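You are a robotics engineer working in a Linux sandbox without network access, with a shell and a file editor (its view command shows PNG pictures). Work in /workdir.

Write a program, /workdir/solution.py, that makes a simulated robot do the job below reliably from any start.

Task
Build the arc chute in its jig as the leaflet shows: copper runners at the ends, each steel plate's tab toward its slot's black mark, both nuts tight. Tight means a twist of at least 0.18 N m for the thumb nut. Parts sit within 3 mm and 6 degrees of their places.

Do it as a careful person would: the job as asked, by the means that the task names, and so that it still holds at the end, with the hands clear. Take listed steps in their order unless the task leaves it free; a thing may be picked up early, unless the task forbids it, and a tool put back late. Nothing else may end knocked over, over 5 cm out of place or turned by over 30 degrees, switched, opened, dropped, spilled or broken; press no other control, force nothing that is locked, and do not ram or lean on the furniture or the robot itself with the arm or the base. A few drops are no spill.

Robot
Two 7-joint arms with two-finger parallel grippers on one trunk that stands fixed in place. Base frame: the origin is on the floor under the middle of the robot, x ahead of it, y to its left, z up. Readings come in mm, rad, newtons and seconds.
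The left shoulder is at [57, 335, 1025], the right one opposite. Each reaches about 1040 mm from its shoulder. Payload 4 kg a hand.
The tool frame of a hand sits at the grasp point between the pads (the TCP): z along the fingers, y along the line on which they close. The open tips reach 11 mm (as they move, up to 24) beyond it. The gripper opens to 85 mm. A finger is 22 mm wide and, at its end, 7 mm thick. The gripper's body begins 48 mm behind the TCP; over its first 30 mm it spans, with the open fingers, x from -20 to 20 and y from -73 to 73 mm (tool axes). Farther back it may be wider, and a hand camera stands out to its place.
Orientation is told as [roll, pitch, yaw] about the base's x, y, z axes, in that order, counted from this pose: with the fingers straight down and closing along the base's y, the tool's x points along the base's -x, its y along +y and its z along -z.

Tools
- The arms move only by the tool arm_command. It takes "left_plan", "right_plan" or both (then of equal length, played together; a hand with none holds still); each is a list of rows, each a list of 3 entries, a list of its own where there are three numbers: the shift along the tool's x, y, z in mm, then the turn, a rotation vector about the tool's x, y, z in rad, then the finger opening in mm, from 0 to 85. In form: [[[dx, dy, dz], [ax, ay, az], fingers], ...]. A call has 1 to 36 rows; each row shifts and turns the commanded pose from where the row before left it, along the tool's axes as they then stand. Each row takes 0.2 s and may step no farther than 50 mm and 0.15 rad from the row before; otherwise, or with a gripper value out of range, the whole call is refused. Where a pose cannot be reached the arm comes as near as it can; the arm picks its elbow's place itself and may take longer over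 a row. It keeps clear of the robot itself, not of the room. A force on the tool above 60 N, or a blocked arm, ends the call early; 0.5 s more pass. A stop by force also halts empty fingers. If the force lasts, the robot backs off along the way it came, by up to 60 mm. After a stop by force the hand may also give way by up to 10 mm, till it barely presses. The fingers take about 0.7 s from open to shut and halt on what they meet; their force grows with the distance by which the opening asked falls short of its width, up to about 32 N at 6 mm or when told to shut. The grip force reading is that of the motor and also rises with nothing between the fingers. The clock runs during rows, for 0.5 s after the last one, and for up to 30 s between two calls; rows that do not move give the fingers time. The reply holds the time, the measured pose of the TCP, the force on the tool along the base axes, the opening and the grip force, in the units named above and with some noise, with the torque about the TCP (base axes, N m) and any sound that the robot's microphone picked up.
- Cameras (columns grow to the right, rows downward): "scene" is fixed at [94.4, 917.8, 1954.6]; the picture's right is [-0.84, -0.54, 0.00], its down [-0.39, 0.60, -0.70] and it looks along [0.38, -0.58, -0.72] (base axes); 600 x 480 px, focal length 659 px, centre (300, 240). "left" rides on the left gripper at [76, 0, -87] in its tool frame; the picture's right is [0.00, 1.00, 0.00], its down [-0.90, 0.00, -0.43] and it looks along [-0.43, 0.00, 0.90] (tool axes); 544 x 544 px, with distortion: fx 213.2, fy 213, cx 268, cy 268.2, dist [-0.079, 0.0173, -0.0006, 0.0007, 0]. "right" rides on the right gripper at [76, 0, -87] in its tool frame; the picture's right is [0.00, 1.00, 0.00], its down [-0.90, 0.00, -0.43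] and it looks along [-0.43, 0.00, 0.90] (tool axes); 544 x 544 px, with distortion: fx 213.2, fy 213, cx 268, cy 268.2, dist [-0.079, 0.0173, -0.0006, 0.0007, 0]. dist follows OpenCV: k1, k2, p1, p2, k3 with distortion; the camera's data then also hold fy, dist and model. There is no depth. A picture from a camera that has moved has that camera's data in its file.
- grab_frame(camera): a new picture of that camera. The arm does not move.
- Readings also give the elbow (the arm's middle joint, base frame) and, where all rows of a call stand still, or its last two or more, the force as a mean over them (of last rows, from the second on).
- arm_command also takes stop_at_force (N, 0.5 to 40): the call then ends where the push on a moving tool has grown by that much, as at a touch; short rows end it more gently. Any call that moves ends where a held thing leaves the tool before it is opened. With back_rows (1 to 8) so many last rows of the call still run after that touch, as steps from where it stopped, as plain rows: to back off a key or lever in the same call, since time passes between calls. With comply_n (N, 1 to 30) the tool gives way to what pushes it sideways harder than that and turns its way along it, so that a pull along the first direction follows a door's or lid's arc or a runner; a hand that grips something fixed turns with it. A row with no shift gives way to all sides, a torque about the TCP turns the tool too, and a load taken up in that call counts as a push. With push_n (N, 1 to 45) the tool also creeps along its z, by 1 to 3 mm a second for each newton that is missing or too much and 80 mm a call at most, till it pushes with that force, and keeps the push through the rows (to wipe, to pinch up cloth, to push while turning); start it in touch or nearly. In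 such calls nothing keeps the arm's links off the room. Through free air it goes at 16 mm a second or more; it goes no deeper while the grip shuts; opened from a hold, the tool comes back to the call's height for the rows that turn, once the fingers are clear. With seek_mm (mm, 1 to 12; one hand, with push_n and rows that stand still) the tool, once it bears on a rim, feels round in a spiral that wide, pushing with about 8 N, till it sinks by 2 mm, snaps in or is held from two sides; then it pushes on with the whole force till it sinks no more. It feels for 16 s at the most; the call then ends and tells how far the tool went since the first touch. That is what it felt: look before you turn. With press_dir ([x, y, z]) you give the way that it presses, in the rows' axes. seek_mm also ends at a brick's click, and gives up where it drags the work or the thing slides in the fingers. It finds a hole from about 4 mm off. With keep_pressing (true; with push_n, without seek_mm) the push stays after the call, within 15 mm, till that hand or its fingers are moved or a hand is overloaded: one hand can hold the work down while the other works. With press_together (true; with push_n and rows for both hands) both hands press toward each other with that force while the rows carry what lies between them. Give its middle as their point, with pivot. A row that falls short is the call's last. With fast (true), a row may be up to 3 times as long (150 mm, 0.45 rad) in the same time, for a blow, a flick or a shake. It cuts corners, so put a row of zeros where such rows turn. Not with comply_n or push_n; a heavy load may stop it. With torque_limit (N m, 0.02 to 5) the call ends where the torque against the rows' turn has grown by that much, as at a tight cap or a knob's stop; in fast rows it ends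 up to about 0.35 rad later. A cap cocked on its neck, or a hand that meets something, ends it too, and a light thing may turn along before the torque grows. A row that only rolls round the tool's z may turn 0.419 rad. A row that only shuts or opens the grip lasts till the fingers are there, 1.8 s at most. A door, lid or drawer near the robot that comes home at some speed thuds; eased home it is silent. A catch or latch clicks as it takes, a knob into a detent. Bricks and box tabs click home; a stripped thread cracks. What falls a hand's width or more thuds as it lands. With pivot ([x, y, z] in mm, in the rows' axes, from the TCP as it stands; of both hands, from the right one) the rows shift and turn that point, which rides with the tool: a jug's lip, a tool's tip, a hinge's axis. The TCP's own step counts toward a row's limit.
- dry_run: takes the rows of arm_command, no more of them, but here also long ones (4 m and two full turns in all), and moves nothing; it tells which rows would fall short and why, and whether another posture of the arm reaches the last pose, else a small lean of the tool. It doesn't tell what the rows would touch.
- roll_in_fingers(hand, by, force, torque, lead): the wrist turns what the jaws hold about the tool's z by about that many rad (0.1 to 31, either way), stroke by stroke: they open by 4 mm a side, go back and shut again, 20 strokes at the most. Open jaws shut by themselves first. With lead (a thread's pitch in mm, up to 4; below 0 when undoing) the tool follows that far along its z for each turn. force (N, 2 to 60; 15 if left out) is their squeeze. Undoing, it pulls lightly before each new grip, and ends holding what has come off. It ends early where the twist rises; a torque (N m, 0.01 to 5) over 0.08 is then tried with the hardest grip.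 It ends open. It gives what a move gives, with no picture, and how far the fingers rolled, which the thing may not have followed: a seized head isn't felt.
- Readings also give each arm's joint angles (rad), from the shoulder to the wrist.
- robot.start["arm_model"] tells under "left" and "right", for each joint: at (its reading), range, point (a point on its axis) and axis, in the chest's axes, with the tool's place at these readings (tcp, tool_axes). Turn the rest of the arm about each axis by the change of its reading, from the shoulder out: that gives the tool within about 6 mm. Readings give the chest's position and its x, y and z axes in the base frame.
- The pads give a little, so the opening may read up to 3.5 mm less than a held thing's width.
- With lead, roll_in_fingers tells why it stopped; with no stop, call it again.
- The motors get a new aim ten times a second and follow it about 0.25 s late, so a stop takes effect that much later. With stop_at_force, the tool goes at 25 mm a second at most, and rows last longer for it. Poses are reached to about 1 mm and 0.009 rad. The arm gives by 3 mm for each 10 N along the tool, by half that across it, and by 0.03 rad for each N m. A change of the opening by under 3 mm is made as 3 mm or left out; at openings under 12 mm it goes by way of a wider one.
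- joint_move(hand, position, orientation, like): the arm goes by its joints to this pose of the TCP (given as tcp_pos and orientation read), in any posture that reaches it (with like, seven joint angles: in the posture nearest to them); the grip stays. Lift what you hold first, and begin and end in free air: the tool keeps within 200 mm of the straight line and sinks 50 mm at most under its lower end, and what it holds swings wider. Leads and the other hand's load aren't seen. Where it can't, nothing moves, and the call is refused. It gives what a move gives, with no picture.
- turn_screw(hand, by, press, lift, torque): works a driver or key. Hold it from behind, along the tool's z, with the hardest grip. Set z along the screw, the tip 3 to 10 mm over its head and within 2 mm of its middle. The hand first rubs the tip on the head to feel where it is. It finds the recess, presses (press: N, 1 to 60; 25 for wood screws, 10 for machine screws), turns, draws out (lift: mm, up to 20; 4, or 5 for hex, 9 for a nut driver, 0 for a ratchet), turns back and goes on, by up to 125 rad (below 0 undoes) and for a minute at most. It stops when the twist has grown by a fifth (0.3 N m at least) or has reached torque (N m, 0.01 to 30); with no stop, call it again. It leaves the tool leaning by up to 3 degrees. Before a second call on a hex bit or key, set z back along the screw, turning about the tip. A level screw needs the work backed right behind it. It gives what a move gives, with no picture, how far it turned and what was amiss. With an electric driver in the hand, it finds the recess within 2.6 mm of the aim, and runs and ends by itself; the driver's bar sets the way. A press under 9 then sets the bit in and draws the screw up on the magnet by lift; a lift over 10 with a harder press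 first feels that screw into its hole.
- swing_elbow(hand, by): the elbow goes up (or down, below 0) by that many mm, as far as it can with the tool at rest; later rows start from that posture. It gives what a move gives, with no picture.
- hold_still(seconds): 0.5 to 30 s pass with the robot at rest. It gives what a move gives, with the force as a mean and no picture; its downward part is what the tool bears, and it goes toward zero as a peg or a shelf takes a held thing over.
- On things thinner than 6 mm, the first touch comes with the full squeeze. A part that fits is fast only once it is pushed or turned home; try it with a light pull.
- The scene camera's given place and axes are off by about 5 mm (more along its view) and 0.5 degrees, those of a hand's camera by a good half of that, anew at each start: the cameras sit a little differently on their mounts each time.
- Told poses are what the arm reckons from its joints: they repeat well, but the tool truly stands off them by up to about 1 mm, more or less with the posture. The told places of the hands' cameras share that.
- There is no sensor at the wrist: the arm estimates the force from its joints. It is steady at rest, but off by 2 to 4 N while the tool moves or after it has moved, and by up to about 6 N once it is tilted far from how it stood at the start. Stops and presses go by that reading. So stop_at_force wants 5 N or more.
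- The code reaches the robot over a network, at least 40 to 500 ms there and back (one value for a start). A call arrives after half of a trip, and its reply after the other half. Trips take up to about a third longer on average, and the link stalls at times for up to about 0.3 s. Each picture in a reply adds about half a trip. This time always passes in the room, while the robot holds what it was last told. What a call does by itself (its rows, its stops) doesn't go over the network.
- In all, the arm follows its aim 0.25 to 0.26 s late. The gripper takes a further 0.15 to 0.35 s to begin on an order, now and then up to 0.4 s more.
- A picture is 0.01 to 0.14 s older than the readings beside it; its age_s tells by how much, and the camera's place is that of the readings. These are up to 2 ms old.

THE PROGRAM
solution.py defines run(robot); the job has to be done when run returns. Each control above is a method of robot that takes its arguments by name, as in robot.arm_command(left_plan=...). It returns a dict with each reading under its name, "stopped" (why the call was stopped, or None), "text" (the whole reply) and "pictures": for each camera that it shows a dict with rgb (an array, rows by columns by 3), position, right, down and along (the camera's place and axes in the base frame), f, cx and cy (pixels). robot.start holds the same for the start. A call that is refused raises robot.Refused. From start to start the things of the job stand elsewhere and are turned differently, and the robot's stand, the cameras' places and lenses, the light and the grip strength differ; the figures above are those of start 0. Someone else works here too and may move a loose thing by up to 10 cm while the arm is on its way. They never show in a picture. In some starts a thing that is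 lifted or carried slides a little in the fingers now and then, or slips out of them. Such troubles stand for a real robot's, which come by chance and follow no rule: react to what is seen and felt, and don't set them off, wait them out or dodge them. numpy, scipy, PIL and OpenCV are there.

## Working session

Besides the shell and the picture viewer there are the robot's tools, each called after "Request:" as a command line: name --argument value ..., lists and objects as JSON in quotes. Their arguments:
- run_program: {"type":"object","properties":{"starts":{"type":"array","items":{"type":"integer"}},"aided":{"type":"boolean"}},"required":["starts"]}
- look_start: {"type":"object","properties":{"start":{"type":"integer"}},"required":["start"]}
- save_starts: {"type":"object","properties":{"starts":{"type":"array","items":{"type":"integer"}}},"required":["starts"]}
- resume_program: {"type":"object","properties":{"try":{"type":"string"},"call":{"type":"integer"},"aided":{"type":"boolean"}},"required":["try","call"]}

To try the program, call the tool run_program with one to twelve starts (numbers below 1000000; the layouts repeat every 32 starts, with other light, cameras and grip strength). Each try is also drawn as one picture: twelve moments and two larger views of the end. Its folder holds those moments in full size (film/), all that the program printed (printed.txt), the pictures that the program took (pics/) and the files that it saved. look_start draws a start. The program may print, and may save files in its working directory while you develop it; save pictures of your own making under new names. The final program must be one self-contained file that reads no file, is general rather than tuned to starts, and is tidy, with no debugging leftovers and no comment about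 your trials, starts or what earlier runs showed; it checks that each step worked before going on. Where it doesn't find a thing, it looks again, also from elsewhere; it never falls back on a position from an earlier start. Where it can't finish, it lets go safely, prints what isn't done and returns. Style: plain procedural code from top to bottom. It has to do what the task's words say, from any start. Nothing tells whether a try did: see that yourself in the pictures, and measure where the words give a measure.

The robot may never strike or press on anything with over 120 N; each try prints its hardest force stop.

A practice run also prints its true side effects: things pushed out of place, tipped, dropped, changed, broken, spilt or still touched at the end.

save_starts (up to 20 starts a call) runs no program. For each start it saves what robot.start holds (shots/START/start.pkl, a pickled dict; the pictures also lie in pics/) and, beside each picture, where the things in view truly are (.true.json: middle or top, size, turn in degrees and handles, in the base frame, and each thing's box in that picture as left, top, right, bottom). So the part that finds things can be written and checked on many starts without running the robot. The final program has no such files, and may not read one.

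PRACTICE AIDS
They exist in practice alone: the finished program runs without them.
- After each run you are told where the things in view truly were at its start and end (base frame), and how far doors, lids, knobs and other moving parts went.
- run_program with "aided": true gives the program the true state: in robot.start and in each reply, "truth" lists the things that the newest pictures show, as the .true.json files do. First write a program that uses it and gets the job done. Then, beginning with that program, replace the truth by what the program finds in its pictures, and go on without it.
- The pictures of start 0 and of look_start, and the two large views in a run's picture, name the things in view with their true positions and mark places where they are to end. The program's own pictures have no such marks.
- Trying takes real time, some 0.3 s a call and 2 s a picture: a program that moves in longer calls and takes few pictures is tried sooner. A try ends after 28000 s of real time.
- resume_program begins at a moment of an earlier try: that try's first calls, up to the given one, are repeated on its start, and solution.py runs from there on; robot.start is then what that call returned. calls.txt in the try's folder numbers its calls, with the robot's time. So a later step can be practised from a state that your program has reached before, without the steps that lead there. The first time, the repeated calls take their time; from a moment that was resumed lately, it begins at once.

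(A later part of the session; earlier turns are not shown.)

```bash
cd /workdir; ls; wc -l src/*; cat src/a_base.py src/d_move.py
```

```text
build.sh
cam.py
cases.py
data.py
dev.py
g.py
kin.py
lib0.py
lib1.py
loc.py
mk.sh
ortho.py
pics
pk.py
plans.py
rep.py
runs
sheet.py
shots
solution.py
src
src_v1
src_v2
start0
state.py
t1.py
t2.py
t3.py
tests
truth.pkl
v
  100 src/a_base.py
  142 src/b_see.py
  173 src/c_find.py
  208 src/d_move.py
   99 src/e_plates.py
  215 src/f_stack.py
  109 src/g_lost.py
  199 src/h_recover.py
   76 src/y_run.py
   50 src/z_dev.py
 1371 total
"""Builds the arc chute in its jig: runners, plates, hood, filter, grille and thumb nuts.

Lengths are in mm and angles in degrees unless a name says otherwise. A pose is a 4 x 4 matrix.
"""
import functools
import itertools

import cv2
import numpy as np
from numpy.linalg import inv, norm
from scipy.ndimage import distance_transform_edt, map_coordinates
from scipy.optimize import least_squares
from scipy.spatial.transform import Rotation

SIDE = {"left": 1, "right": -1}
OTHER = {"left": "right", "right": "left"}

BENCH = 740.0
# Heights over the bench.
HOUSING_TOP, SLOT_FLOOR, STUD_TIP, RACK_FLOOR = 53.0, 12.0, 127.0, 5.0
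# Places along the housing and along a rack, from their middles.
STUD = 83.0
SLOTS = np.arange(-65.0, 66, 10)
RACK_SLOTS = np.arange(-66.0, 67, 22)
# Extents in a thing's own frame, whose origin is the middle of its underside.
SIZE = {"hood": (192, 56, 39), "filter": (192, 52, 8), "grille": (192, 56, 12), "nut": (27, 27, 16),
        "jig": (84, 260, 53), "rack": (59, 184, 83), "leaflet": (193, 420, 265)}
LOOSE = ("hood", "filter", "grille", "nut", "leaflet")
CARRY = BENCH + STUD_TIP + 14  # nothing that travels comes lower than this
REACH = 718.0                  # from the shoulder to the wrist

POSTURE = [0.1, 0.4, 0, 1.4, 0, 0.9, 0]  # joint angles with the elbow up and room to turn either way
LOOKOUTS = ((510, 270), (620, 420), (640, 180), (470, 420))  # from where the left hand looks over the bench

reading = {}   # the robot's latest readings
aim = {}       # hand: its commanded pose
opening = {}   # hand: its commanded opening
mount = {}     # hand: its camera's pose in the tool frame
gains = {}     # hand: its camera's white balance
housing = {}   # hand: the housing's pose as that arm reckons it
things = {}    # kind: the poses of the things of that kind that lie on the bench
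plates = []    # the plates that stand in a rack or in the housing, each as (pose, 1), a runner as (pose, 0)
surveyed = []  # the latest views over the whole bench


class Unfinished(Exception):
    """A step of the job could not be done."""


class Lost(Exception):
    """The hand that is named no longer holds its part."""


# ---------------------------------------------------------------- poses

def pose(x=0.0, y=0.0, z=0.0, yaw=0.0, pitch=0.0, roll=0.0):
    result = np.eye(4)
    result[:3, :3] = Rotation.from_euler("ZYX", [yaw, pitch, roll], degrees=True).as_matrix()
    result[:3, 3] = x, y, z
    return result


def placed(frame, points):
    return np.asarray(points, float) @ frame[:3, :3].T + frame[:3, 3]


def heading(frame):
    return np.degrees(np.arctan2(frame[1, 0], frame[0, 0]))


def wrapped(angle, period=360):
    return (angle + period / 2) % period - period / 2


def leaning(x, y, z, azimuth, lean):
    """A tool pose with the camera toward azimuth and the fingers leaning that way."""
    return pose(x, y, z, azimuth, -lean, 180)


def raised(frame, height):
    return pose(z=height) @ frame


def between(start, end, share):
    turn = Rotation.from_matrix(start[:3, :3].T @ end[:3, :3]).as_rotvec()
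    result = start + share * (end - start)
    result[:3, :3] = start[:3, :3] @ Rotation.from_rotvec(share * turn).as_matrix()
    return result


def tool(hand):
    roll, pitch, yaw = np.degrees(reading[hand + "_orientation"])
    return pose(*reading[hand + "_tcp_pos"], yaw, pitch, roll) @ pose(pitch=180)


def tip_reach(width):
    """How far the finger tips stand beyond the TCP at this opening."""
    return 24 - 13 * (57.15 - np.sqrt(57.15 ** 2 - (width / 2 - 4.9) ** 2)) / 14.1


# ---------------------------------------------------------------- moving

def move(robot, hand, *targets, width=None, step=35.0, rest=0, **guard):
    """Sets the fingers, then takes the hand through these poses. Tells whether it got there without a stop."""
    still = [[0, 0, 0], [0, 0, 0]]
    rows, last = [still] * (width is not None), aim[hand]
    opening[hand] = opening[hand] if width is None else width
    for target in targets:
        start = last
        turn = Rotation.from_matrix(start[:3, :3].T @ target[:3, :3]).magnitude()
        count = int(max(norm(target[:3, 3] - start[:3, 3]) / step, turn / 0.14)) + 1
        for k in range(1, count + 1):
            change = inv(last) @ between(start, target, k / count)
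            rows.append([change[:3, 3].tolist(), Rotation.from_matrix(change[:3, :3]).as_rotvec().tolist()])
            last = last @ change
    rows = [[*row, float(opening[hand])] for row in rows + [still] * rest]
    for first in range(0, len(rows), 36):
        reading.update(robot.arm_command(**{hand + "_plan": rows[first:first + 36]}, **guard))
        if reading["stopped"]:
            break
    # The rows are relative, so the tally of the commanded pose is drawn toward the measured one.
    aim[hand] = between(last, tool(hand), 1.0 if reading["stopped"] or "push_n" in guard else 0.6)
    return not reading["stopped"]


def grip(robot, hand, width):
    move(robot, hand, width=width)


def check_hold():
    stop = reading["stopped"] or ""
    for hand in SIDE:
        if opening[hand] == 0 and (reading[hand + "_width"] < 0.9 or "left the tool" in stop and f"{hand} hand" in stop):
            raise Lost(hand)


def reach_for(robot, hand, *targets, **options):
    """A move through free air, with the part still in the fingers if there is one. Tells whether it arrived."""
    for way in (targets, targets[-1:]):
        free = move(robot, hand, *way, **options)
        check_hold()
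        if not free:
            raise Unfinished(f"the {hand} arm was stopped on its way: {reading['stopped']}")
        short = norm(tool(hand)[:3, 3] - targets[-1][:3, 3])
        if short < 1.5:
            break
    return short < 8


def stretch(hand, target):
    """The way from the shoulder to the wrist for this pose of the tool."""
    return placed(target, (0, 0, -310)) - reading["chest position"] - np.array([57, 335 * SIDE[hand], 0])


def attitude(hand, target):
    """Azimuth and lean of a tool pose, the azimuth counted the way round that this wrist can turn."""
    middle = -45 * SIDE[hand]
    return np.array([middle + wrapped(heading(target) - middle), np.degrees(np.arcsin(target[2, 0]))])


def reachable(hand, target):
    arm = stretch(hand, target)
    twist = attitude(hand, target)[0] - np.degrees(np.arctan2(arm[1], arm[0]))
    return 300 < norm(arm) < REACH and abs(twist) < 155


def drawn_in(hand, target):
    """This pose, shifted level toward the shoulder as far as the reach demands."""
    arm = stretch(hand, target)
    spare = min(np.sqrt(REACH ** 2 - arm[2] ** 2) / norm(arm[:2]) - 1, 0)
    return pose(*spare * arm[:2]) @ target


def lookout(hand, x, y):
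    return leaning(x, y * SIDE[hand], BENCH + 340, 0, 25)


def unwind(robot, hand, x, y):
    """Takes an arm by its joints to a lookout and into its best posture, from which it drifts as it works."""
    target = lookout(hand, x, y)
    move(robot, hand, drawn_in(hand, raised(aim[hand], max(target[2, 3] - aim[hand][2, 3], 0))))
    reading.update(robot.joint_move(hand=hand, position=target[:3, 3].tolist(),
                                    orientation=[0, np.radians(25), np.pi], like=POSTURE))
    aim[hand] = tool(hand)


def travel(robot, hand, target, height=CARRY + 25, lane=740.0, **options):
    """Goes up to this height, across no farther out than the lane, and down to the target."""
    for _ in range(2):
        start, end = (raised(frame, max(height - frame[2, 3], 0)) for frame in (aim[hand], target))
        ends = [np.r_[min(frame[0, 3], lane), frame[1:3, 3], attitude(hand, frame)] for frame in (start, end)]
        count = int(max(abs(ends[1] - ends[0]) / [140, 140, 140, 30, 30])) + 1
        way = [drawn_in(hand, leaning(*values)) for values in np.linspace(*ends, count + 1)]
        far = norm(target[:2, 3] - start[:2, 3]) > 30 or count > 1
        if reach_for(robot, hand, start, *(way if far else []), end, target, **options):
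            return
        LOG("NOTE short", target, reading[hand + "_joint angles"], [v for k, v in reading.items() if "reach" in k][-1:])  #dev
        unwind(robot, hand, *LOOKOUTS[0])
        height = max(height, CARRY + 100)
    raise Unfinished(f"the {hand} arm could not reach a place")


def park(robot, hand, x=470, y=450):
    """Takes the empty hand up and out of the way."""
    travel(robot, hand, lookout(hand, x, y), width=85)
    if np.abs(np.array(reading[hand + "_joint angles"]) - POSTURE).max() > 0.8:
        unwind(robot, hand, x, y)


def survey(robot, wanted, attempt=0):
    """Looks over the bench with both hands, on each attempt from elsewhere, and notes where these things lie."""
    for hand in SIDE:
        park(robot, hand, *LOOKOUTS[attempt % len(LOOKOUTS)])
    surveyed[:] = [look(robot, hand) for hand in SIDE]
    for kind in wanted:
        things[kind] = find(surveyed, kind, 2 if kind in ("rack", "nut") else 1)


def press(robot, hand, spot, azimuth, lean, width):
    """Presses down on a spot with the finger tips. Tells whether they met something at its height."""
    touch = leaning(*spot, azimuth, lean) @ pose(11 * np.sign(lean), 0, -tip_reach(width))
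    travel(robot, hand, raised(touch, 22), touch[2, 3] + 35, width=width)
    for force in (8, 12, 20):
        move(robot, hand, raised(touch, -6), step=3, stop_at_force=force)
        height = tool(hand)[2, 3] - touch[2, 3]
        LOG("pressed", spot, True, height)  #dev
        if height < 2.5:
            break
    reach_for(robot, hand, raised(touch, 45))
    return abs(height) < 2.5


# ---------------------------------------------------------------- keeping clear

@functools.cache
def hand_points(width):
    """Points on the outside of a hand, in the tool frame: fingers, knuckles, body and camera."""
    tip, half = tip_reach(width), width / 2
    blocks = [((-11, 11), (half, half + 7), (tip - 5, tip)), ((-11, 11), (half, half + 13.5), (tip - 32, tip - 6)),
              ((-14, 14), (half, half + 22), (tip - 44, tip - 36)), ((-14, 14), (half, half + 31), (-48, tip - 45)),
              ((-20, 20), (0, max(half + 31, 62)), (-85, -52)), ((-58, 42), (0, 40), (-125, -85)),
              ((-42, 42), (0, 42), (-240, -125)), ((63, 100), (0, 25), (-165, -85))]
    faces = []
    for spans in blocks:
        step = 6 if spans[2][1] > -80 else 14
        axes = [np.linspace(low, high, int((high - low) / step) + 2) for low, high in spans]
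        grid = np.stack(np.meshgrid(*axes, indexing="ij"), axis=-1)
        faces += [grid[0], grid[-1], grid[:, -1], grid[:, :, -1]]
    points = np.unique(np.vstack([face.reshape(-1, 3) for face in faces]), axis=0)
    return np.vstack([points, points * [1, -1, 1]])


def boxes_of(kind, frame):
    """Boxes that hold a thing, each as the pose of its underside's middle and its extents."""
    length, width, height = SIZE[kind]
    if kind == "leaflet":
        return [(frame, (length, width, 10)),
                (frame @ pose(-length / 2 - 6, pitch=27) @ pose(20), (40, width + 12, height + 50))]
    if kind == "rack":
        return [(frame, (length, width, RACK_FLOOR + 1)), (frame, (52, 146, 24))]
    if kind == "jig":
        return [(frame, (56, 192, HOUSING_TOP)), *((frame @ pose(0, y), (6, 6, STUD_TIP)) for y in (STUD, -STUD)),
                *((frame @ pose(0, y), (76, 32, 25)) for y in (92, -92)), (frame, (length, width, SLOT_FLOOR))]
    return [(frame, SIZE[kind])]


def obstacles(ignoring=None):
    """Boxes round all that is known to stand on the bench, each as the pose of its middle and its half extents."""
    boxes = [box for kind in things for frame in things[kind] if frame is not ignoring for box in boxes_of(kind, frame)]
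    for plate, tab in plates:
        boxes += [(plate, (44, 2, 62)), (plate @ pose(13 * tab), (14, 2, 78))]
    return [(frame @ pose(z=size[2] / 2), np.array(size) / 2) for frame, size in boxes]


def clearance(points, boxes):
    """The least distance from these points to the boxes, up to 15; negative inside one."""
    least, low, high = 15.0, points.min(axis=0), points.max(axis=0)
    for frame, half in boxes:
        span = abs(frame[:3, :3]) @ half + max(least, 0)
        if np.all((low < frame[:3, 3] + span) & (high > frame[:3, 3] - span)):
            beyond = abs((points[points[:, 2] < frame[2, 3] + span[2]] - frame[:3, 3]) @ frame[:3, :3]) - half
            least = np.min(norm(np.maximum(beyond, 0), axis=1) + np.minimum(beyond.max(axis=1), 0), initial=least)
    return least


def bare_bench(points):
    """How much bare bench the survey shows round each of these places."""
    room = distance_transform_edt(from_above(surveyed, 0)["bench"]) * CELL
    cells = ((points[..., :2] - GRID[0, 0]) / CELL).reshape(-1, 2).T
    return map_coordinates(room, cells, order=0).reshape(points.shape[:-1])


def barest_place(hand):
    """The place near the hand with the most bare bench round it."""
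    places = np.array([(x, y * SIDE[hand], BENCH) for x in range(550, 670, 10) for y in range(-80, 560, 10)])
    return places[np.argmax(np.minimum(bare_bench(places), 100) - 0.03 * norm(places - aim[hand][:3, 3], axis=1))]


def put_down(robot, hand):
    """Lowers whatever the hand holds on to the bare bench and lets go of it."""
    azimuth, lean = attitude(hand, aim[hand])
    spot = leaning(*barest_place(hand), azimuth, lean) @ pose(z=-13)
    travel(robot, hand, raised(spot, 100), CARRY + 90)
    move(robot, hand, raised(spot, 8), step=4, stop_at_force=8)
    grip(robot, hand, min(reading[hand + "_width"] + 20, 85))
    reach_for(robot, hand, raised(aim[hand], 70), step=15)
```

```bash
cd /workdir; cat src/e_plates.py src/f_stack.py
```

```text
# ---------------------------------------------------------------- runners and plates

LANE, LOW = -70.0, 62.0  # plates travel this far in front of the housing's middle, their feet this high


def pinch(plate, tab, azimuth, lean):
    """The tool pose that holds a plate by its tab, or a runner by the shoulder that stays clear of the stud."""
    return leaning(*placed(plate, (11, 0, 69) if tab else (-12, 0, 57)), azimuth, lean) @ pose(z=-13)


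def squared(held, axis, middle):
    """A plate's pose in the tool frame once the pads have drawn this axis and this point of it between them."""
    turn = Rotation.align_vectors([[0, np.sign(held[1, axis]), 0]], [held[:3, axis]])[0]
    result = pose(0, 0, 0, *turn.as_euler("ZYX", degrees=True)) @ held
    result[:3, 3] += placed(held, middle) * [1, 0, 1] - placed(result, middle)
    return result


def watch(robot, hand):
    """Sets a hand where its camera looks along the lane."""
    side = SIDE[hand]
    spot = housing[hand] @ leaning(LANE, 170 * side, 130, -90 * side, 57)
    if norm(aim[hand] - spot) > 5:
        travel(robot, hand, spot, width=85)


def carry_plate(robot, hand, held, target):
    """Takes the held plate low along the lane in front of the jig and the racks to a pose."""
    travel(robot, hand, target @ inv(held), BENCH + LOW + inv(held)[2, 3], housing[hand][0, 3] + LANE - 10)


def take_plate(robot, hand, plate, tab):
    """Draws a standing plate from its slot and returns its pose in the tool frame."""
    hold = pinch(plate, tab, wrapped(heading(plate), 180), 30)
    travel(robot, hand, raised(hold, 34), width=14)
    # Only the tips fit between the plates until the fingers are nearly shut.
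    move(robot, hand, raised(hold, 19), step=5, stop_at_force=8)
    if not move(robot, hand, hold, width=6, step=5, stop_at_force=12) and tool(hand)[2, 3] > hold[2, 3] + 5:
        raise Lost(hand)
    grip(robot, hand, 0)
    held = squared(inv(tool(hand)) @ plate, 1, (0, 0, 65))
    reach_for(robot, hand, raised(aim[hand], 30), step=10)
    return held


def turning_spot(hand):
    """A bare place where a plate can stand while the hand swings over it."""
    side, boxes = SIDE[hand], obstacles()
    wish = placed(housing[hand], (-110, 190 * side, 0))
    places = np.array([(x, y, BENCH) for x in range(520, 680, 10) for y in range(-600, 601, 10)])
    places = places[bare_bench(places) > 34]
    for place in sorted(places, key=lambda place: norm(place - wish)):
        holds = [pinch(pose(*place, yaw), 1, -90 * side, lean) for yaw in (90, -90) for lean in (30, -30)]
        if (side * place[1] > side * wish[1] - 150 and all(reachable(hand, raised(hold, LOW)) for hold in holds)
                and clearance(np.vstack([placed(hold, hand_points(6)) for hold in holds]), boxes) > 12):
            return place
    raise Unfinished("there is no free place on the bench for turning a plate")


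def turn_plate(robot, hand, held):
    """Stands the held plate on the bench and grips it from the other side, so that it can be turned round."""
    azimuth = -90 * SIDE[hand]
    plate = pose(*turning_spot(hand), azimuth + 180 * (held[0, 0] < 0))
    carry_plate(robot, hand, held, raised(plate, 18))
    move(robot, hand, raised(plate, -3) @ inv(held), step=2, stop_at_force=6)
    LOG("stand", (tool(hand) @ held)[:3, 3] - plate[:3, 3])  #dev
    check_hold()
    grip(robot, hand, 6)
    reach_for(robot, hand, *(pinch(plate, 1, azimuth, lean) for lean in np.linspace(30, -30, 10)))
    grip(robot, hand, 0)
    return squared(inv(tool(hand)) @ plate, 1, (0, 0, 65))


def seat_of(hand, place, mark):
    return housing[hand] @ pose(0, place, SLOT_FLOOR, 180 * (mark < 0))


def insert_plate(robot, hand, held, place, mark):
    """Lowers the held plate into a slot and lets it slide home."""
    seat, lines = seat_of(hand, place, mark), plate_outline(mark)
    edges = outline([lines[:-5], lines[-2:]] if mark else [lines[:6]], step=2.0)
    for miss in (0, 0.8, -0.8, 0, 1.6, -1.6):
        carry_plate(robot, hand, held, housing[hand] @ pose(LANE, 0, LOW, 180 * (mark < 0)))
        held = measure_held(look(robot, OTHER[hand]), hand, held, [edges], (4, 0.05, 3, 0.05, 4, 0.05))
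        over = pose(0, miss, LOW - SLOT_FLOOR) @ seat
        reach_for(robot, hand, pose(LANE) @ over @ inv(held), over @ inv(held), step=25)
        move(robot, hand, raised(over, SLOT_FLOOR + 17 - LOW) @ inv(held), step=3, stop_at_force=8)
        check_hold()
        if (tool(hand) @ held)[2, 3] < seat[2, 3] + 27:
            return
    raise Unfinished("a plate would not enter its slot")


def seated(robot, hand, place, mark):
    """Presses where the plate's tab belongs, and tells whether it is there at the right height."""
    spot = placed(seat_of(hand, place, mark), (13, 0, 78) if mark else (-3, -1.5 * np.sign(place), 78))
    return press(robot, hand, spot, *((0, 30) if attitude(hand, aim[hand])[1] > 0 else (180, -30)), 1)


# ---------------------------------------------------------------- hood, filter and grille

SEAT = {"hood": 53.0, "filter": 92.0, "grille": 100.0}  # heights of the seated parts' undersides
NUT_SEAT = 112.0


def clasp(kind, part, azimuth, lean):
    """The tool pose that holds a level part across its width, the pads ending above its underside."""
    tip, angle = tip_reach(SIZE[kind][1]), np.radians(lean)
    height = {"hood": 21, "nut": 2}.get(kind, 1) + tip * np.cos(angle) + 11 * np.sin(angle)
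    return pose(*part[:3, 3], azimuth) @ leaning((6 - tip) * np.sin(angle), 0, height, 0, lean)


def over_studs(hand, kind, along):
    """Where this hand holds a part before it lowers it; along is the part's place along the housing."""
    spot = housing[hand] @ pose(0, along, CARRY - BENCH, -90 * SIDE[hand])
    if kind != "nut":
        return spot
    return pose(*spot[:3, 3], np.degrees(np.arctan2(spot[1, 3] - 335 * SIDE[hand], spot[0, 3] - 57)))


def plan_grip(kind, part, along):
    """The best way to grip a part, and whether it can go from there straight to its place; None if there is none."""
    if kind == "nut":
        ways = itertools.product(SIDE, range(-180, 180, 10), range(20, 56, 5), [0], [0])
    else:
        ways = itertools.product(SIDE, (0, 180), range(20, 56, 5), (0, 10, -10, 20, -20), (0, 25, -25, 50, -50, 75, -75))
    best, least, boxes = None, np.inf, obstacles(part)
    for hand, turn, lean, skew, offset in ways:
        hold = clasp(kind, part @ pose(offset), heading(part) + turn + skew, lean)
        target = over_studs(hand, kind, along)
        direct = skew == offset == 0 and lean < 50 and reachable(hand, clasp(kind, target, heading(target), lean))
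        cost = 0.3 * abs(lean - 34) + abs(skew) + 0.3 * abs(offset) + 30 * (not direct) + norm(stretch(hand, hold)) / 100
        if cost > least or not reachable(hand, hold) or not reachable(hand, raised(hold, CARRY - BENCH)):
            continue
        span = SIZE[kind][1] / np.cos(np.radians(skew)) + 22 * np.tan(np.radians(abs(skew)))
        for margin in (11, 7, 4):
            width = min(span + 2 * margin, 85)
            room = min(clearance(placed(raised(hold, up), hand_points(width)), boxes) for up in (0, 20, 50, 100))
            total = cost + 0.3 * (11 - margin) + 5 * max(7 - room, 0)
            if room > 0 and total < least:
                least, best = total, (hand, pose(offset, yaw=turn), skew, lean, width, direct)
    LOG("plan", kind, part, least, best)  #dev
    return best


def lay_down(robot, hand, kind, held, along, avoid=None):
    """Lays the held part on the bare bench, away from a place to avoid, where it can be gripped well."""
    length, width, _ = SIZE[kind]
    footprint = [(x, y, 0) for x in np.linspace(-length, length, 9) / 2 for y in (-width / 2, 0, width / 2)]
    places = [pose(x, y, BENCH, yaw * SIDE[hand])
              for x in range(540, 800, 20) for y in range(-560, 561, 20) for yaw in (-90, -60, -30, 0)]
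    marks = np.array([placed(place, footprint) for place in places])
    free = bare_bench(marks).min(axis=1) > 20
    if avoid is not None:
        free &= norm(marks[..., :2] - avoid[:2], axis=2).min(axis=1) > 110
    for place in sorted(itertools.compress(places, free), key=lambda place: abs(place[1, 3] - housing[hand][1, 3])):
        hold = place @ inv(held)
        if reachable(hand, raised(hold, CARRY - BENCH)) and clearance(placed(hold, hand_points(85)), obstacles()) > 8:
            plan = plan_grip(kind, place, along)
            if plan and plan[-1]:
                travel(robot, hand, raised(hold, 25), CARRY + norm(held[:3, 3]))
                move(robot, hand, raised(hold, -2), step=3, stop_at_force=8)
                grip(robot, hand, width + 14)
                reach_for(robot, hand, raised(aim[hand], 60))
                return
    put_down(robot, hand)


def grasp(robot, kind, rough, along, exact):
    """Grips a part and lifts it a little; if exact, only where a close look bears out its rough pose.

    Returns the hand, the part's pose in it, and whether it is held fit for its place; None if it failed.
    """
    plan = plan_grip(kind, rough, along)
    if plan is None:
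        return None
    hand, handle, skew, lean, width, direct = plan
    hold = clasp(kind, rough @ handle, heading(rough @ handle) + skew, lean)
    park(robot, OTHER[hand])
    travel(robot, hand, raised(hold, 115), width=85, rest=1)
    part = refine(look(robot, hand), edges_of(kind), rough)
    if part is None:
        if exact:
            return None
        part, direct = rough, False
    hold = part @ inv(rough) @ hold
    reach_for(robot, hand, raised(hold, 45), width=width, step=20)
    direct &= move(robot, hand, hold, step=5, stop_at_force=10)
    grip(robot, hand, 0)
    if abs(reading[hand + "_width"] + 1 - SIZE[kind][1]) > 3.5:
        grip(robot, hand, width)
        return None
    # The pads turn the part square with them; its x axis is counted the way that the fingers lean.
    part = part @ handle @ pose(yaw=skew) @ pose(-handle[0, 3] * handle[0, 0])
    gripped = refine(look(robot, hand), edges_of(kind), part)
    LOG("gripped", gripped is not None and inv(part) @ gripped)  #dev
    direct &= gripped is not None and norm(gripped[:3, 3] - part[:3, 3]) < 2.5
    held, things[kind] = inv(tool(hand)) @ part, [frame for frame in things[kind] if frame is not rough]
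    reach_for(robot, hand, raised(aim[hand], 30), step=10)
    return hand, held, direct


def take(robot, kind, along):
    """Picks up a part of this kind, first moving it if it lies awkwardly. Returns the hand and the part's pose in it."""
    for attempt in range(10):
        survey(robot, LOOSE, max(attempt - 1, 0))
        for rough in sorted(things[kind], key=lambda frame: -along * frame[1, 3]):
            grasped = grasp(robot, kind, rough, along, attempt < 3)
            if grasped:
                hand, held, direct = grasped
                if direct:
                    return hand, held
                lay_down(robot, hand, kind, held, along)
                break
    raise Unfinished(f"the {kind} could not be found or picked up")


def thread(robot, hand, kind, held, along):
    """Feeds the held part on to the studs. Returns its pose in the hand."""
    spot = over_studs(hand, kind, along)
    give = (1, 1, 1.6, 0.01, 0.01, 0.01) if kind == "nut" else (0.3, 0.6, 3, 0.3, 2, 0.3)
    travel(robot, hand, spot @ inv(held), CARRY + norm(held[:3, 3]), rest=1)
    for miss in (0, 1.5, -1.5, 1.5j, -1.5j):
        held = measure_held(look(robot, hand), hand, held, edges_of(kind), give)
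        above = spot @ pose(miss.real, miss.imag)
        above = above @ pose(*_F.get("miss", (0, 0)))  #dev
        reach_for(robot, hand, raised(above, -4) @ inv(held), raised(above, -9) @ inv(held), step=4)
        move(robot, hand, raised(above, -26) @ inv(held), step=1.5, stop_at_force=6)
        check_hold()
        LOG("entered", kind, miss, tool(hand) @ held)  #dev
        if (tool(hand) @ held)[2, 3] > BENCH + STUD_TIP - 5:
            move(robot, hand, rest=3, push_n=10, seek_mm=4, press_dir=(-tool(hand)[2, :3]).tolist())
            check_hold()
            LOG("NOTE sought", kind, tool(hand) @ held, (reading["stopped"] or "")[28:70])  #dev
        if (tool(hand) @ held)[2, 3] < BENCH + STUD_TIP - 5:
            return held
        reach_for(robot, hand, spot @ inv(held), step=10, rest=1)
    put_down(robot, hand)
    raise Lost(hand)


def stack(robot, kind):
    """Sets the hood, the filter or the grille on the studs and presses it home."""
    for _ in range(5):
        try:
            hand, held = take(robot, kind, 0)
            held = thread(robot, hand, kind, held, 0)
        except Lost as lost:
            LOG("LOST", kind, tool(lost.args[0]))  #dev
            grip(robot, lost.args[0], 85)
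            continue
        drop = (tool(hand) @ held)[2, 3] - BENCH - SEAT[kind]
        move(robot, hand, raised(aim[hand], 0.5 - drop), step=4, stop_at_force=12)
        LOG("down", kind, tool(hand) @ held)  #dev
        grip(robot, hand, 72)
        top = placed(housing[hand], (0, 0, SEAT[kind] + SIZE[kind][2]))
        reach_for(robot, hand, raised(aim[hand], 45), step=20)
        if press(robot, hand, top, -90 * SIDE[hand], 35, SIZE[kind][1] - 13):
            return
    raise Unfinished(f"the {kind} could not be seated")


# ---------------------------------------------------------------- thumb nuts

def start_nut(robot, along):
    """Sets a nut on the stud at this place along the housing."""
    for _ in range(5):
        try:
            hand, held = take(robot, "nut", along)
            held = thread(robot, hand, "nut", held, along)
        except Lost as lost:
            LOG("LOST", "nut", tool(lost.args[0]))  #dev
            grip(robot, lost.args[0], 85)
            continue
        nut = tool(hand) @ held
        grip(robot, hand, 40)
        reach_for(robot, hand, raised(aim[hand], 50), step=20, rest=1)
        if refine(look(robot, hand), edges_of("nut"), nut, (6, 3, 2)) is not None:
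            return
    raise Unfinished("a nut could not be set on its stud")


def tighten(robot, hand):
    """Runs down the nut on this hand's side, stroke by stroke, until it withstands the twist three times in a row."""
    park(robot, OTHER[hand])
    park(robot, hand, *LOOKOUTS[0])
    spot = over_studs(hand, "nut", STUD * SIDE[hand])
    turns = heading(spot) + np.linspace(60, -60, 17)
    lean = next(lean for lean in range(20, 50, 3) if all(reachable(hand, clasp("nut", spot, turn, lean)) for turn in turns))
    seat = raised(spot, BENCH + NUT_SEAT - spot[2, 3])
    height, firm = 8.0, 0
    travel(robot, hand, clasp("nut", raised(seat, 40), turns[0], lean), width=38)
    for _ in range(50):
        holds = [clasp("nut", raised(seat, height), turn, lean) for turn in turns]
        back = [hold for hold, turn in zip(holds, turns) if turn > heading(tool(hand)) or turn == turns[0]]
        # The stroke is begun with open fingers, so that the joints' friction is not taken for twist.
        move(robot, hand, *back[::-1], clasp("nut", raised(seat, height), turns[0] + 5, lean), holds[0], width=38, step=6)
        grip(robot, hand, 0)
        if reading[hand + "_width"] < 23:
            raise Unfinished("a nut is missing from its stud")
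        if firm == 3:
            break
        move(robot, hand, *holds[1:], torque_limit=0.25)
        turned = turns[0] - heading(tool(hand))
        firm = firm + 1 if turned < 50 else 0
        height = max(height - turned / 360, 0)
        LOG("stroke", turned, height, reading[hand + "_width"])  #dev
    move(robot, hand, *holds[1:9])
    grip(robot, hand, 38)
    reach_for(robot, hand, raised(aim[hand], 45), step=20)
    if not (firm == 3 and press(robot, hand, placed(seat, (0, 0, SIZE["nut"][2])), heading(spot), 30, 1)):
        raise Unfinished("a nut is not tight on the grille")
```

```bash
cd /workdir; cat src/h_recover.py src/y_run.py src/z_dev.py
```

```text
# ---------------------------------------------------------------- picking up a fallen plate

def search_plate(robot, tab, near):
    """Looks at a place from several sides for a fallen plate. Returns its pose, or None."""
    hand = "left" if near[1] > 0 else "right"
    x, y = np.clip(near[0], 600, 760), np.clip(near[1], -520, 520)
    park(robot, OTHER[hand])
    views = []
    for ahead, aside, lean in ((-20, 140, 25), (30, 60, 30), (30, -30, 30), (-20, -140, 25), (-120, -70, 40), (-130, 40, 40)):
        spot = leaning(x + ahead, y + aside * SIDE[hand], CARRY + 25, 0, lean)
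        travel(robot, hand, drawn_in(hand, spot), lane=800, width=85, rest=1)
        views.append(look(robot, hand))
    plate, score = locate_plate(views, tab, (x, y))
    LOG("found", plate @ pose(*PLATE_MIDDLE), score)  #dev
    return plate if score > 0.92 else None


def plate_grips(plate, tab):
    """Ways to pinch a loose plate: cost, tool pose at the tips, the plate's axis and point between them, its span."""
    edges = [(0, (0, 0, z), 44) for z in (28, 18, 10, 40, 52)] + [(2, (-18, 0, 31), 62), (2, (15 * tab, 0, 39), 78)]
    faces = [(1, (x * side, 0, z), 2) for x, z in ((13, 53), (0, 52), (14, 36), (17, 10)) for side in (1, -1)]
    for (axis, middle, span), sense, swing in itertools.product(edges + faces, (1, -1), range(-60, 61, 8)):
        closing = sense * plate[:3, axis]
        if abs(closing[2]) > 0.75:
            continue
        down = closing * closing[2] - [0, 0, 1]
        along = Rotation.from_rotvec(closing * swing, degrees=True).apply(down / norm(down))
        frame = np.eye(4)
        frame[:3] = np.column_stack([np.cross(closing, along), closing, along, placed(plate, middle)])
        cost = 40 + 0.2 * abs(swing) + 0.2 * norm(middle - PLATE_MIDDLE)
        if axis == 1:
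            if placed(inv(frame) @ plate, plate_outline(tab))[:, 2].min() > -32:
                yield cost, frame @ pose(z=10), axis, middle, span
            continue
        slant = np.arccos(min(abs(along @ plate[:3, 1]), 1))
        direct = axis == 0 and middle[2] < 30 and slant < 0.45 and frame[:3, 0] @ plate[:3, 2] > 0
        for overlap, extra in ((7, 0), (3.5, 4), (1, 8)):
            if slant < (0.9 if overlap > 1 else 0.5):
                depth = (overlap - 11 * np.sin(slant)) / np.cos(slant)
                yield cost - 35 * direct + extra + 20 * slant, frame @ pose(z=depth), axis, middle, span


def plan_pickup(plate, tab, margin):
    """The best of these ways that a hand can reach with this margin to all else; None if there is none."""
    best, least, boxes = None, np.inf, obstacles()
    for cost, tips, axis, middle, span in sorted(plate_grips(plate, tab), key=lambda way: way[0]):
        for hand, gap in itertools.product(SIDE, (7, 3.5)):
            width = min(span + 2 * gap, 85)
            hold = tips @ pose(z=-tip_reach(width))
            total = cost + (7 - gap) + norm(stretch(hand, hold)) / 100
            back = hold @ pose(z=-45)
            way = [hold @ pose(z=-2.5), back, raised(hold, 30), raised(hold, LOW), raised(back, 40), raised(back, 90)]
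            if total > least or not all(reachable(hand, frame) for frame in (hold, way[3], way[5])):
                continue
            outside = hand_points(width)
            floor = placed(way[0], outside)[:, 2] - BENCH + np.where(outside[:, 2] > 0, 5, -3)
            room = floor.min()
            for frame in way:
                room = min(room, clearance(placed(frame, outside), boxes)) if room > margin else room
            total += 6 * max(5 - room, 0)
            if room > margin and total < least:
                least, best = total, (hand, hold, width, axis, middle, span)
    LOG("pickup", least, best)  #dev
    return best


def hand_over(robot, hand, held, tab):
    """Passes a plate that is held by its edges to the other hand, which takes it by its faces."""
    other, side = OTHER[hand], SIDE[hand]
    meeting = [pose(610, housing[hand][1, 3], BENCH + LOW, 0, 0, 45 * side) @ pose(yaw=yaw) for yaw in (0, 180)]
    plate = min(meeting, key=lambda frame: (frame @ inv(held))[2, 2])
    travel(robot, hand, plate @ inv(held), CARRY - 30, 620)
    plate = plate @ pose(yaw=180 * (tab == 0 and plate[0, 0] < 0))
    hold = plate @ pinch(pose(), tab, 180 * (plate[0, 0] < 0), 30)
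    travel(robot, other, hold @ pose(z=-60), width=30)
    check_hold()
    if not move(robot, other, hold, step=5, stop_at_force=8):
        raise Lost(hand)
    grip(robot, other, 0)
    check_hold()
    grip(robot, hand, 62)
    reach_for(robot, hand, aim[hand] @ pose(z=-70))
    watch(robot, hand)
    held = squared(inv(tool(other)) @ plate, 1, (0, 0, 65))
    reach_for(robot, other, pose(*plate[:2, 3], BENCH + LOW, 180 * (plate[0, 0] < 0)) @ inv(held))
    return other, held


def lay_flat(robot, hand, held, tab, by_faces):
    """Lays the held plate on the barest place near the hand."""
    azimuth = np.clip(attitude(hand, aim[hand])[0] * SIDE[hand], -135, 90) * SIDE[hand]
    hold = leaning(0, 0, 0, azimuth, 0) @ pose(roll=20 * by_faces)
    corners = placed(hold @ held, plate_outline(tab))
    lowest = min(corners[:, 2].min(), placed(hold, hand_points(round(reading[hand + "_width"])))[:, 2].min())
    hold = pose(*barest_place(hand) - [*corners[:, :2].mean(axis=0), lowest]) @ hold
    travel(robot, hand, raised(hold, 15), hold[2, 3] + LOW + 25, 650)
    move(robot, hand, raised(hold, 1), step=3, stop_at_force=6)
    grip(robot, hand, min(reading[hand + "_width"] + 25, 85))
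    reach_for(robot, hand, raised(aim[hand], 70), step=15)


def make_room(robot, place):
    """Moves the loose part that crowds this place most to another; tells whether there was one."""
    parts = [(norm(np.maximum(abs(placed(inv(frame), place)[:2]) - np.array(SIZE[kind][:2]) / 2, 0)), kind, frame)
             for kind in (*SEAT, "nut") for frame in things[kind]]
    for gap, kind, frame in sorted(parts, key=lambda part: part[0]):
        grasped = gap < 70 and grasp(robot, kind, frame, 0, False)
        if grasped:
            hand, held, _ = grasped
            lay_down(robot, hand, kind, held, 0, place)
            return True
    return False


def pick_up(robot, plate, tab, plan):
    """Pinches a fallen plate and passes it on, or lays it flat for a better grip. Returns as hand_over does."""
    hand, hold, width, axis, middle, span = plan
    park(robot, OTHER[hand])
    travel(robot, hand, hold @ pose(z=-45), width=width)
    if move(robot, hand, hold @ pose(z=-8), step=5, stop_at_force=10):
        move(robot, hand, hold @ pose(z=3), step=1.5, stop_at_force=6)
    LOG("touched", inv(hold) @ tool(hand))  #dev
    grip(robot, hand, 0)
    check_hold()
    held = squared(inv(tool(hand)) @ plate, axis, middle)
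    reach_for(robot, hand, raised(aim[hand], 30), raised(aim[hand], LOW), step=10)
    if axis == 0 and middle[2] < 30 and held[0, 2] > 0.9 and abs(reading[hand + "_width"] - span) < 2.5:
        return hand_over(robot, hand, held, tab)
    lay_flat(robot, hand, held, tab, axis == 1)
    raise Lost(hand)


def recover_plate(robot, tab, near):
    """Finds a fallen plate, round a place or farther off, and takes it up. Returns the hand and the plate's pose in it."""
    for aside in (0, 0, 0, -220, 220, -440, 440):
        survey(robot, LOOSE)
        plate = search_plate(robot, tab, (690, near[1] + aside) if aside else near)
        if plate is None:
            if not aside:
                make_room(robot, near)
            continue
        near = placed(plate, PLATE_MIDDLE)
        if plate[2, 2] > 0.98 and abs(plate[0, 0]) > 0.95 and clearance(near[None], obstacles()) > 12:
            hand = "left" if near[1] > 0 else "right"
            watch(robot, OTHER[hand])
            return hand, take_plate(robot, hand, plate, tab)
        plan = plan_pickup(plate, tab, 4)
        if plan or not make_room(robot, near):
            plan = plan or plan_pickup(plate, tab, 1)
            if plan is None:
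                raise Unfinished("a fallen plate lies where the fingers cannot get at it")
            return pick_up(robot, plate, tab, plan)
    raise Unfinished("a plate that had slipped from the fingers was not found")


def fit_plate(robot, hand, plate, place, mark):
    """Brings a plate from its rack into a slot, and picks it up again if it slips."""
    tab, near = abs(mark), None
    for _ in range(10):
        try:
            if near is None:
                watch(robot, OTHER[hand])
                held = take_plate(robot, hand, plate, tab)
            else:
                hand, held = recover_plate(robot, tab, near)
            if held[0, 0] * mark < 0:
                held = turn_plate(robot, hand, held)
            insert_plate(robot, hand, held, place, mark)
        except Lost as lost:
            hand = lost.args[0]
            LOG("LOST", tool(hand))  #dev
        near = tool(hand)[:3, 3]
        at_slot = norm(near[:2] - seat_of(hand, place, mark)[:2, 3]) < 45
        for free in SIDE:
            if opening[free] == 0:
                grip(robot, free, 6 if reading[free + "_width"] < 4 else 85)
        reach_for(robot, hand, raised(aim[hand], 32), step=15)
        if at_slot and seated(robot, hand, place, mark):
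            plates.append((seat_of(hand, place, mark), tab))
            return
    raise Unfinished("a plate kept slipping from the fingers")


def fit_plates(robot, marks):
    """Puts in the runners, then the plates whose marks face the robot, then the others."""
    for mark, hands in ((0, ("right", "left")), (-1, ("left", "right")), (1, ("right", "left"))):
        places = [place for place, found in zip(SLOTS, marks) if found == mark]
        for hand in hands:
            side, middle = SIDE[hand], housing[hand][1, 3]
            stock = [plate for plate, tab in plates if tab == abs(mark) and side * (plate[1, 3] - middle) > 130]
            for plate in sorted(stock, key=lambda plate: side * plate[1, 3])[:len(places)]:
                place = max(places, key=lambda place: side * place)
                places.remove(place)
                plates[:] = [entry for entry in plates if entry[0] is not plate]
                fit_plate(robot, hand, plate, place, mark)
        if places:
            raise Unfinished("there are too few plates in the racks")


# ---------------------------------------------------------------- the job

def study(robot, hand, wide):
    """Calibrates a hand's camera on the jig and finds the rack on its side. Returns the marks, the rack and its plates."""
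    side, jig, close = SIDE[hand], things["jig"][0], []
    for spot, width in (((-35, 0, 165, 0, 35), 85), ((-10, 20 * side, 165, -90 * side, 35), 85),
                        ((-25, 170 * side, 155, -90 * side, 57), 30)):
        travel(robot, hand, jig @ leaning(*spot), width=width, rest=1)
        close.append(look(robot, hand))
    housing[hand] = calibrate(close + [wide], jig)
    rough = max(things["rack"], key=lambda frame: side * frame[1, 3])
    for aside in (150, 130, 170):
        travel(robot, hand, rough @ leaning(-30, aside * side, 165, 0, 30), width=85, rest=1)
        view = look(robot, hand)
        rack = refine(view, rack_edges(side), rough)
        stock = [] if rack is None else read_rack(view, rack)
        LOG("stock", hand, rack, housing[hand], [tab for _, tab in stock])  #dev
        if sorted(tab for _, tab in stock) == [0] + [1] * 6:
            return read_marks(close[1], housing[hand]), rack, stock
    raise Unfinished(f"the plates in the {hand} rack could not be made out")


def prepare(robot):
    """Finds the jig, the racks and their plates, and returns the slots' marks."""
    trouble = Unfinished("the jig and its racks were not found")
    for attempt in range(len(LOOKOUTS)):
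        survey(robot, SIZE, attempt)
        if not things["jig"] or len(things["rack"]) < 2:
            continue
        try:
            marks, racks, stocks = zip(*(study(robot, hand, wide) for hand, wide in zip(SIDE, surveyed)))
        except Unfinished as unclear:
            trouble = unclear
            continue
        if marks[0] == marks[1]:
            things.update(rack=list(racks), jig=[housing["left"]])
            plates[:] = stocks[0] + stocks[1]
            return marks[0]
    raise trouble


def withdraw(robot):
    """Lays down what a hand may still hold, and takes both hands clear."""
    for hand in SIDE:
        try:
            if opening[hand] == 0 and reading[hand + "_width"] > 0.9:
                put_down(robot, hand)
            park(robot, hand)
        except (Unfinished, Lost, robot.Refused):
            print(f"The {hand} hand could not be taken clear.")


def run(robot):
    reading.update(robot.start)
    for hand in SIDE:
        aim[hand], opening[hand] = tool(hand), 85
    steps = ["runners and plates", *SEAT, "nuts"]
    try:
        for hand in SIDE:
            unwind(robot, hand, *LOOKOUTS[0])
        fit_plates(robot, prepare(robot))
        for kind in SEAT:
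            steps.pop(0)
            stack(robot, kind)
        steps.pop(0)
        for side in SIDE.values():
            start_nut(robot, STUD * side)
        for hand in SIDE:
            tighten(robot, hand)
        print("The arc chute is built and both nuts are tight.")
    except (Unfinished, robot.Refused) as trouble:
        print(f"Stopped because {trouble}. Not done: {', '.join(steps)}.")
        LOG("UNFINISHED", trouble)  #dev
    withdraw(robot)




import pickle as _pk, traceback as _tb
_F = {}
def _fmt(a):
    if isinstance(a, np.ndarray) and a.shape == (4, 4):
        return "<%.1f %.1f %.1f | %.1f %.1f %.1f>" % (*a[:3, 3], *Rotation.from_matrix(a[:3, :3]).as_euler("ZYX", degrees=True))
    if isinstance(a, (float, np.floating)): return "%.2f" % a
    if isinstance(a, (list, tuple, np.ndarray)): return "[" + " ".join(_fmt(x) for x in a) + "]"
    return str(a)
def LOG(*a):
    if "f" in _F: print("#", *[_fmt(x) for x in a], file=_F["f"], flush=True)
    elif _F.get("echo"): print("#", *[_fmt(x) for x in a])
class _Rec:
    def __init__(s, robot): s.r = robot; s.start = robot.start; s.Refused = robot.Refused; s.n = 0; s.k = 0
    def __getattr__(s, name):
        def call(**k):
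            fake = False
            if name == "arm_command" and _F.get("drop") is not None:
                key = "left_plan" if "left_plan" in k else "right_plan"; rows = k[key]
                if rows[-1][2] == 0 and _F.get("lo", 0) < reading[key[:-5] + "_width"] < _F.get("hi", 4) and "stop_at_force" not in k:
                    for i, row in enumerate(rows):
                        _F["drop"] -= norm(row[0])
                        if _F["drop"] < 0:
                            rows = (rows + [[[0, 0, 0], [0, 0, 0], 0.0]] * 4)[:i + 4]
                            k[key] = rows[:i] + [[a, b, reading[key[:-5] + "_width"] + 4] for a, b, _ in rows[i:]] + [[[0, 0, 0], [0, 0, 0], 0.0]] * 3
                            _F["drop"] = None; LOG("SABOTAGE"); fake = True; break
            r = getattr(s.r, name)(**k); s.n += 1
            if fake: r["stopped"] = "the held thing left the tool (dev) " + key[:-5] + " hand"
            odd = {a: b for a, b in r.items() if not a.startswith(("left_", "right_", "chest", "taken", "stopped in", "the left tool", "the right tool", "left joints", "right joints")) and a not in ("stopped", "text", "clock", "pictures", "truth")}
            if odd: LOG("odd", str(odd)[:250])
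            st = [f.name for f in _tb.extract_stack()[:-1]]; st = st[st.index("run") + 2:] if "run" in st else st
            st = ">".join(x for x in st if x not in ("move", "look", "<listcomp>"))
            if name == "grab_frame":
                h = k["camera"]; p = dict(r["pictures"][h]); p["rgb"] = cv2.imencode(".png", p["rgb"])[1]
                _pk.dump(dict(pic=p, hand=h, truth=r.get("truth"), reading={a: b for a, b in reading.items() if a not in ("pictures", "truth", "arm_model")},
                              mount=dict(mount), gains=dict(gains), housing=dict(housing), where=st), open(f"p{s.k:03d}.pkl", "wb"))
                print(s.n, f"PIC p{s.k:03d}", h, st, file=_F["f"], flush=True); s.k += 1
            else:
                h = k.get("hand") or ("left" if "left_plan" in k else "right")
                if h + "_tcp_pos" in r and name != "hold_still":
                    o = np.degrees(r[h + "_orientation"]); T = pose(*r[h + "_tcp_pos"], o[2], o[1], o[0]) @ pose(pitch=180)
                    print(s.n, "t%.0f" % r["clock"], h[0], st, _fmt(T), "w", r[h + "_width"], "F", r[h + "_ft_force"], "Tz", r[h + "_wrist_torque"][2], r.get("heard") or "", "STOP " + r["stopped"][:90] if r["stopped"] else "", file=_F["f"], flush=True)
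            return r
        return call
_run = run
def run(robot):
    _F["f"] = open("log.txt", "w")
    try: _run(_Rec(robot))
    except Exception: print(_tb.format_exc()[-100:]); LOG(_tb.format_exc())
```

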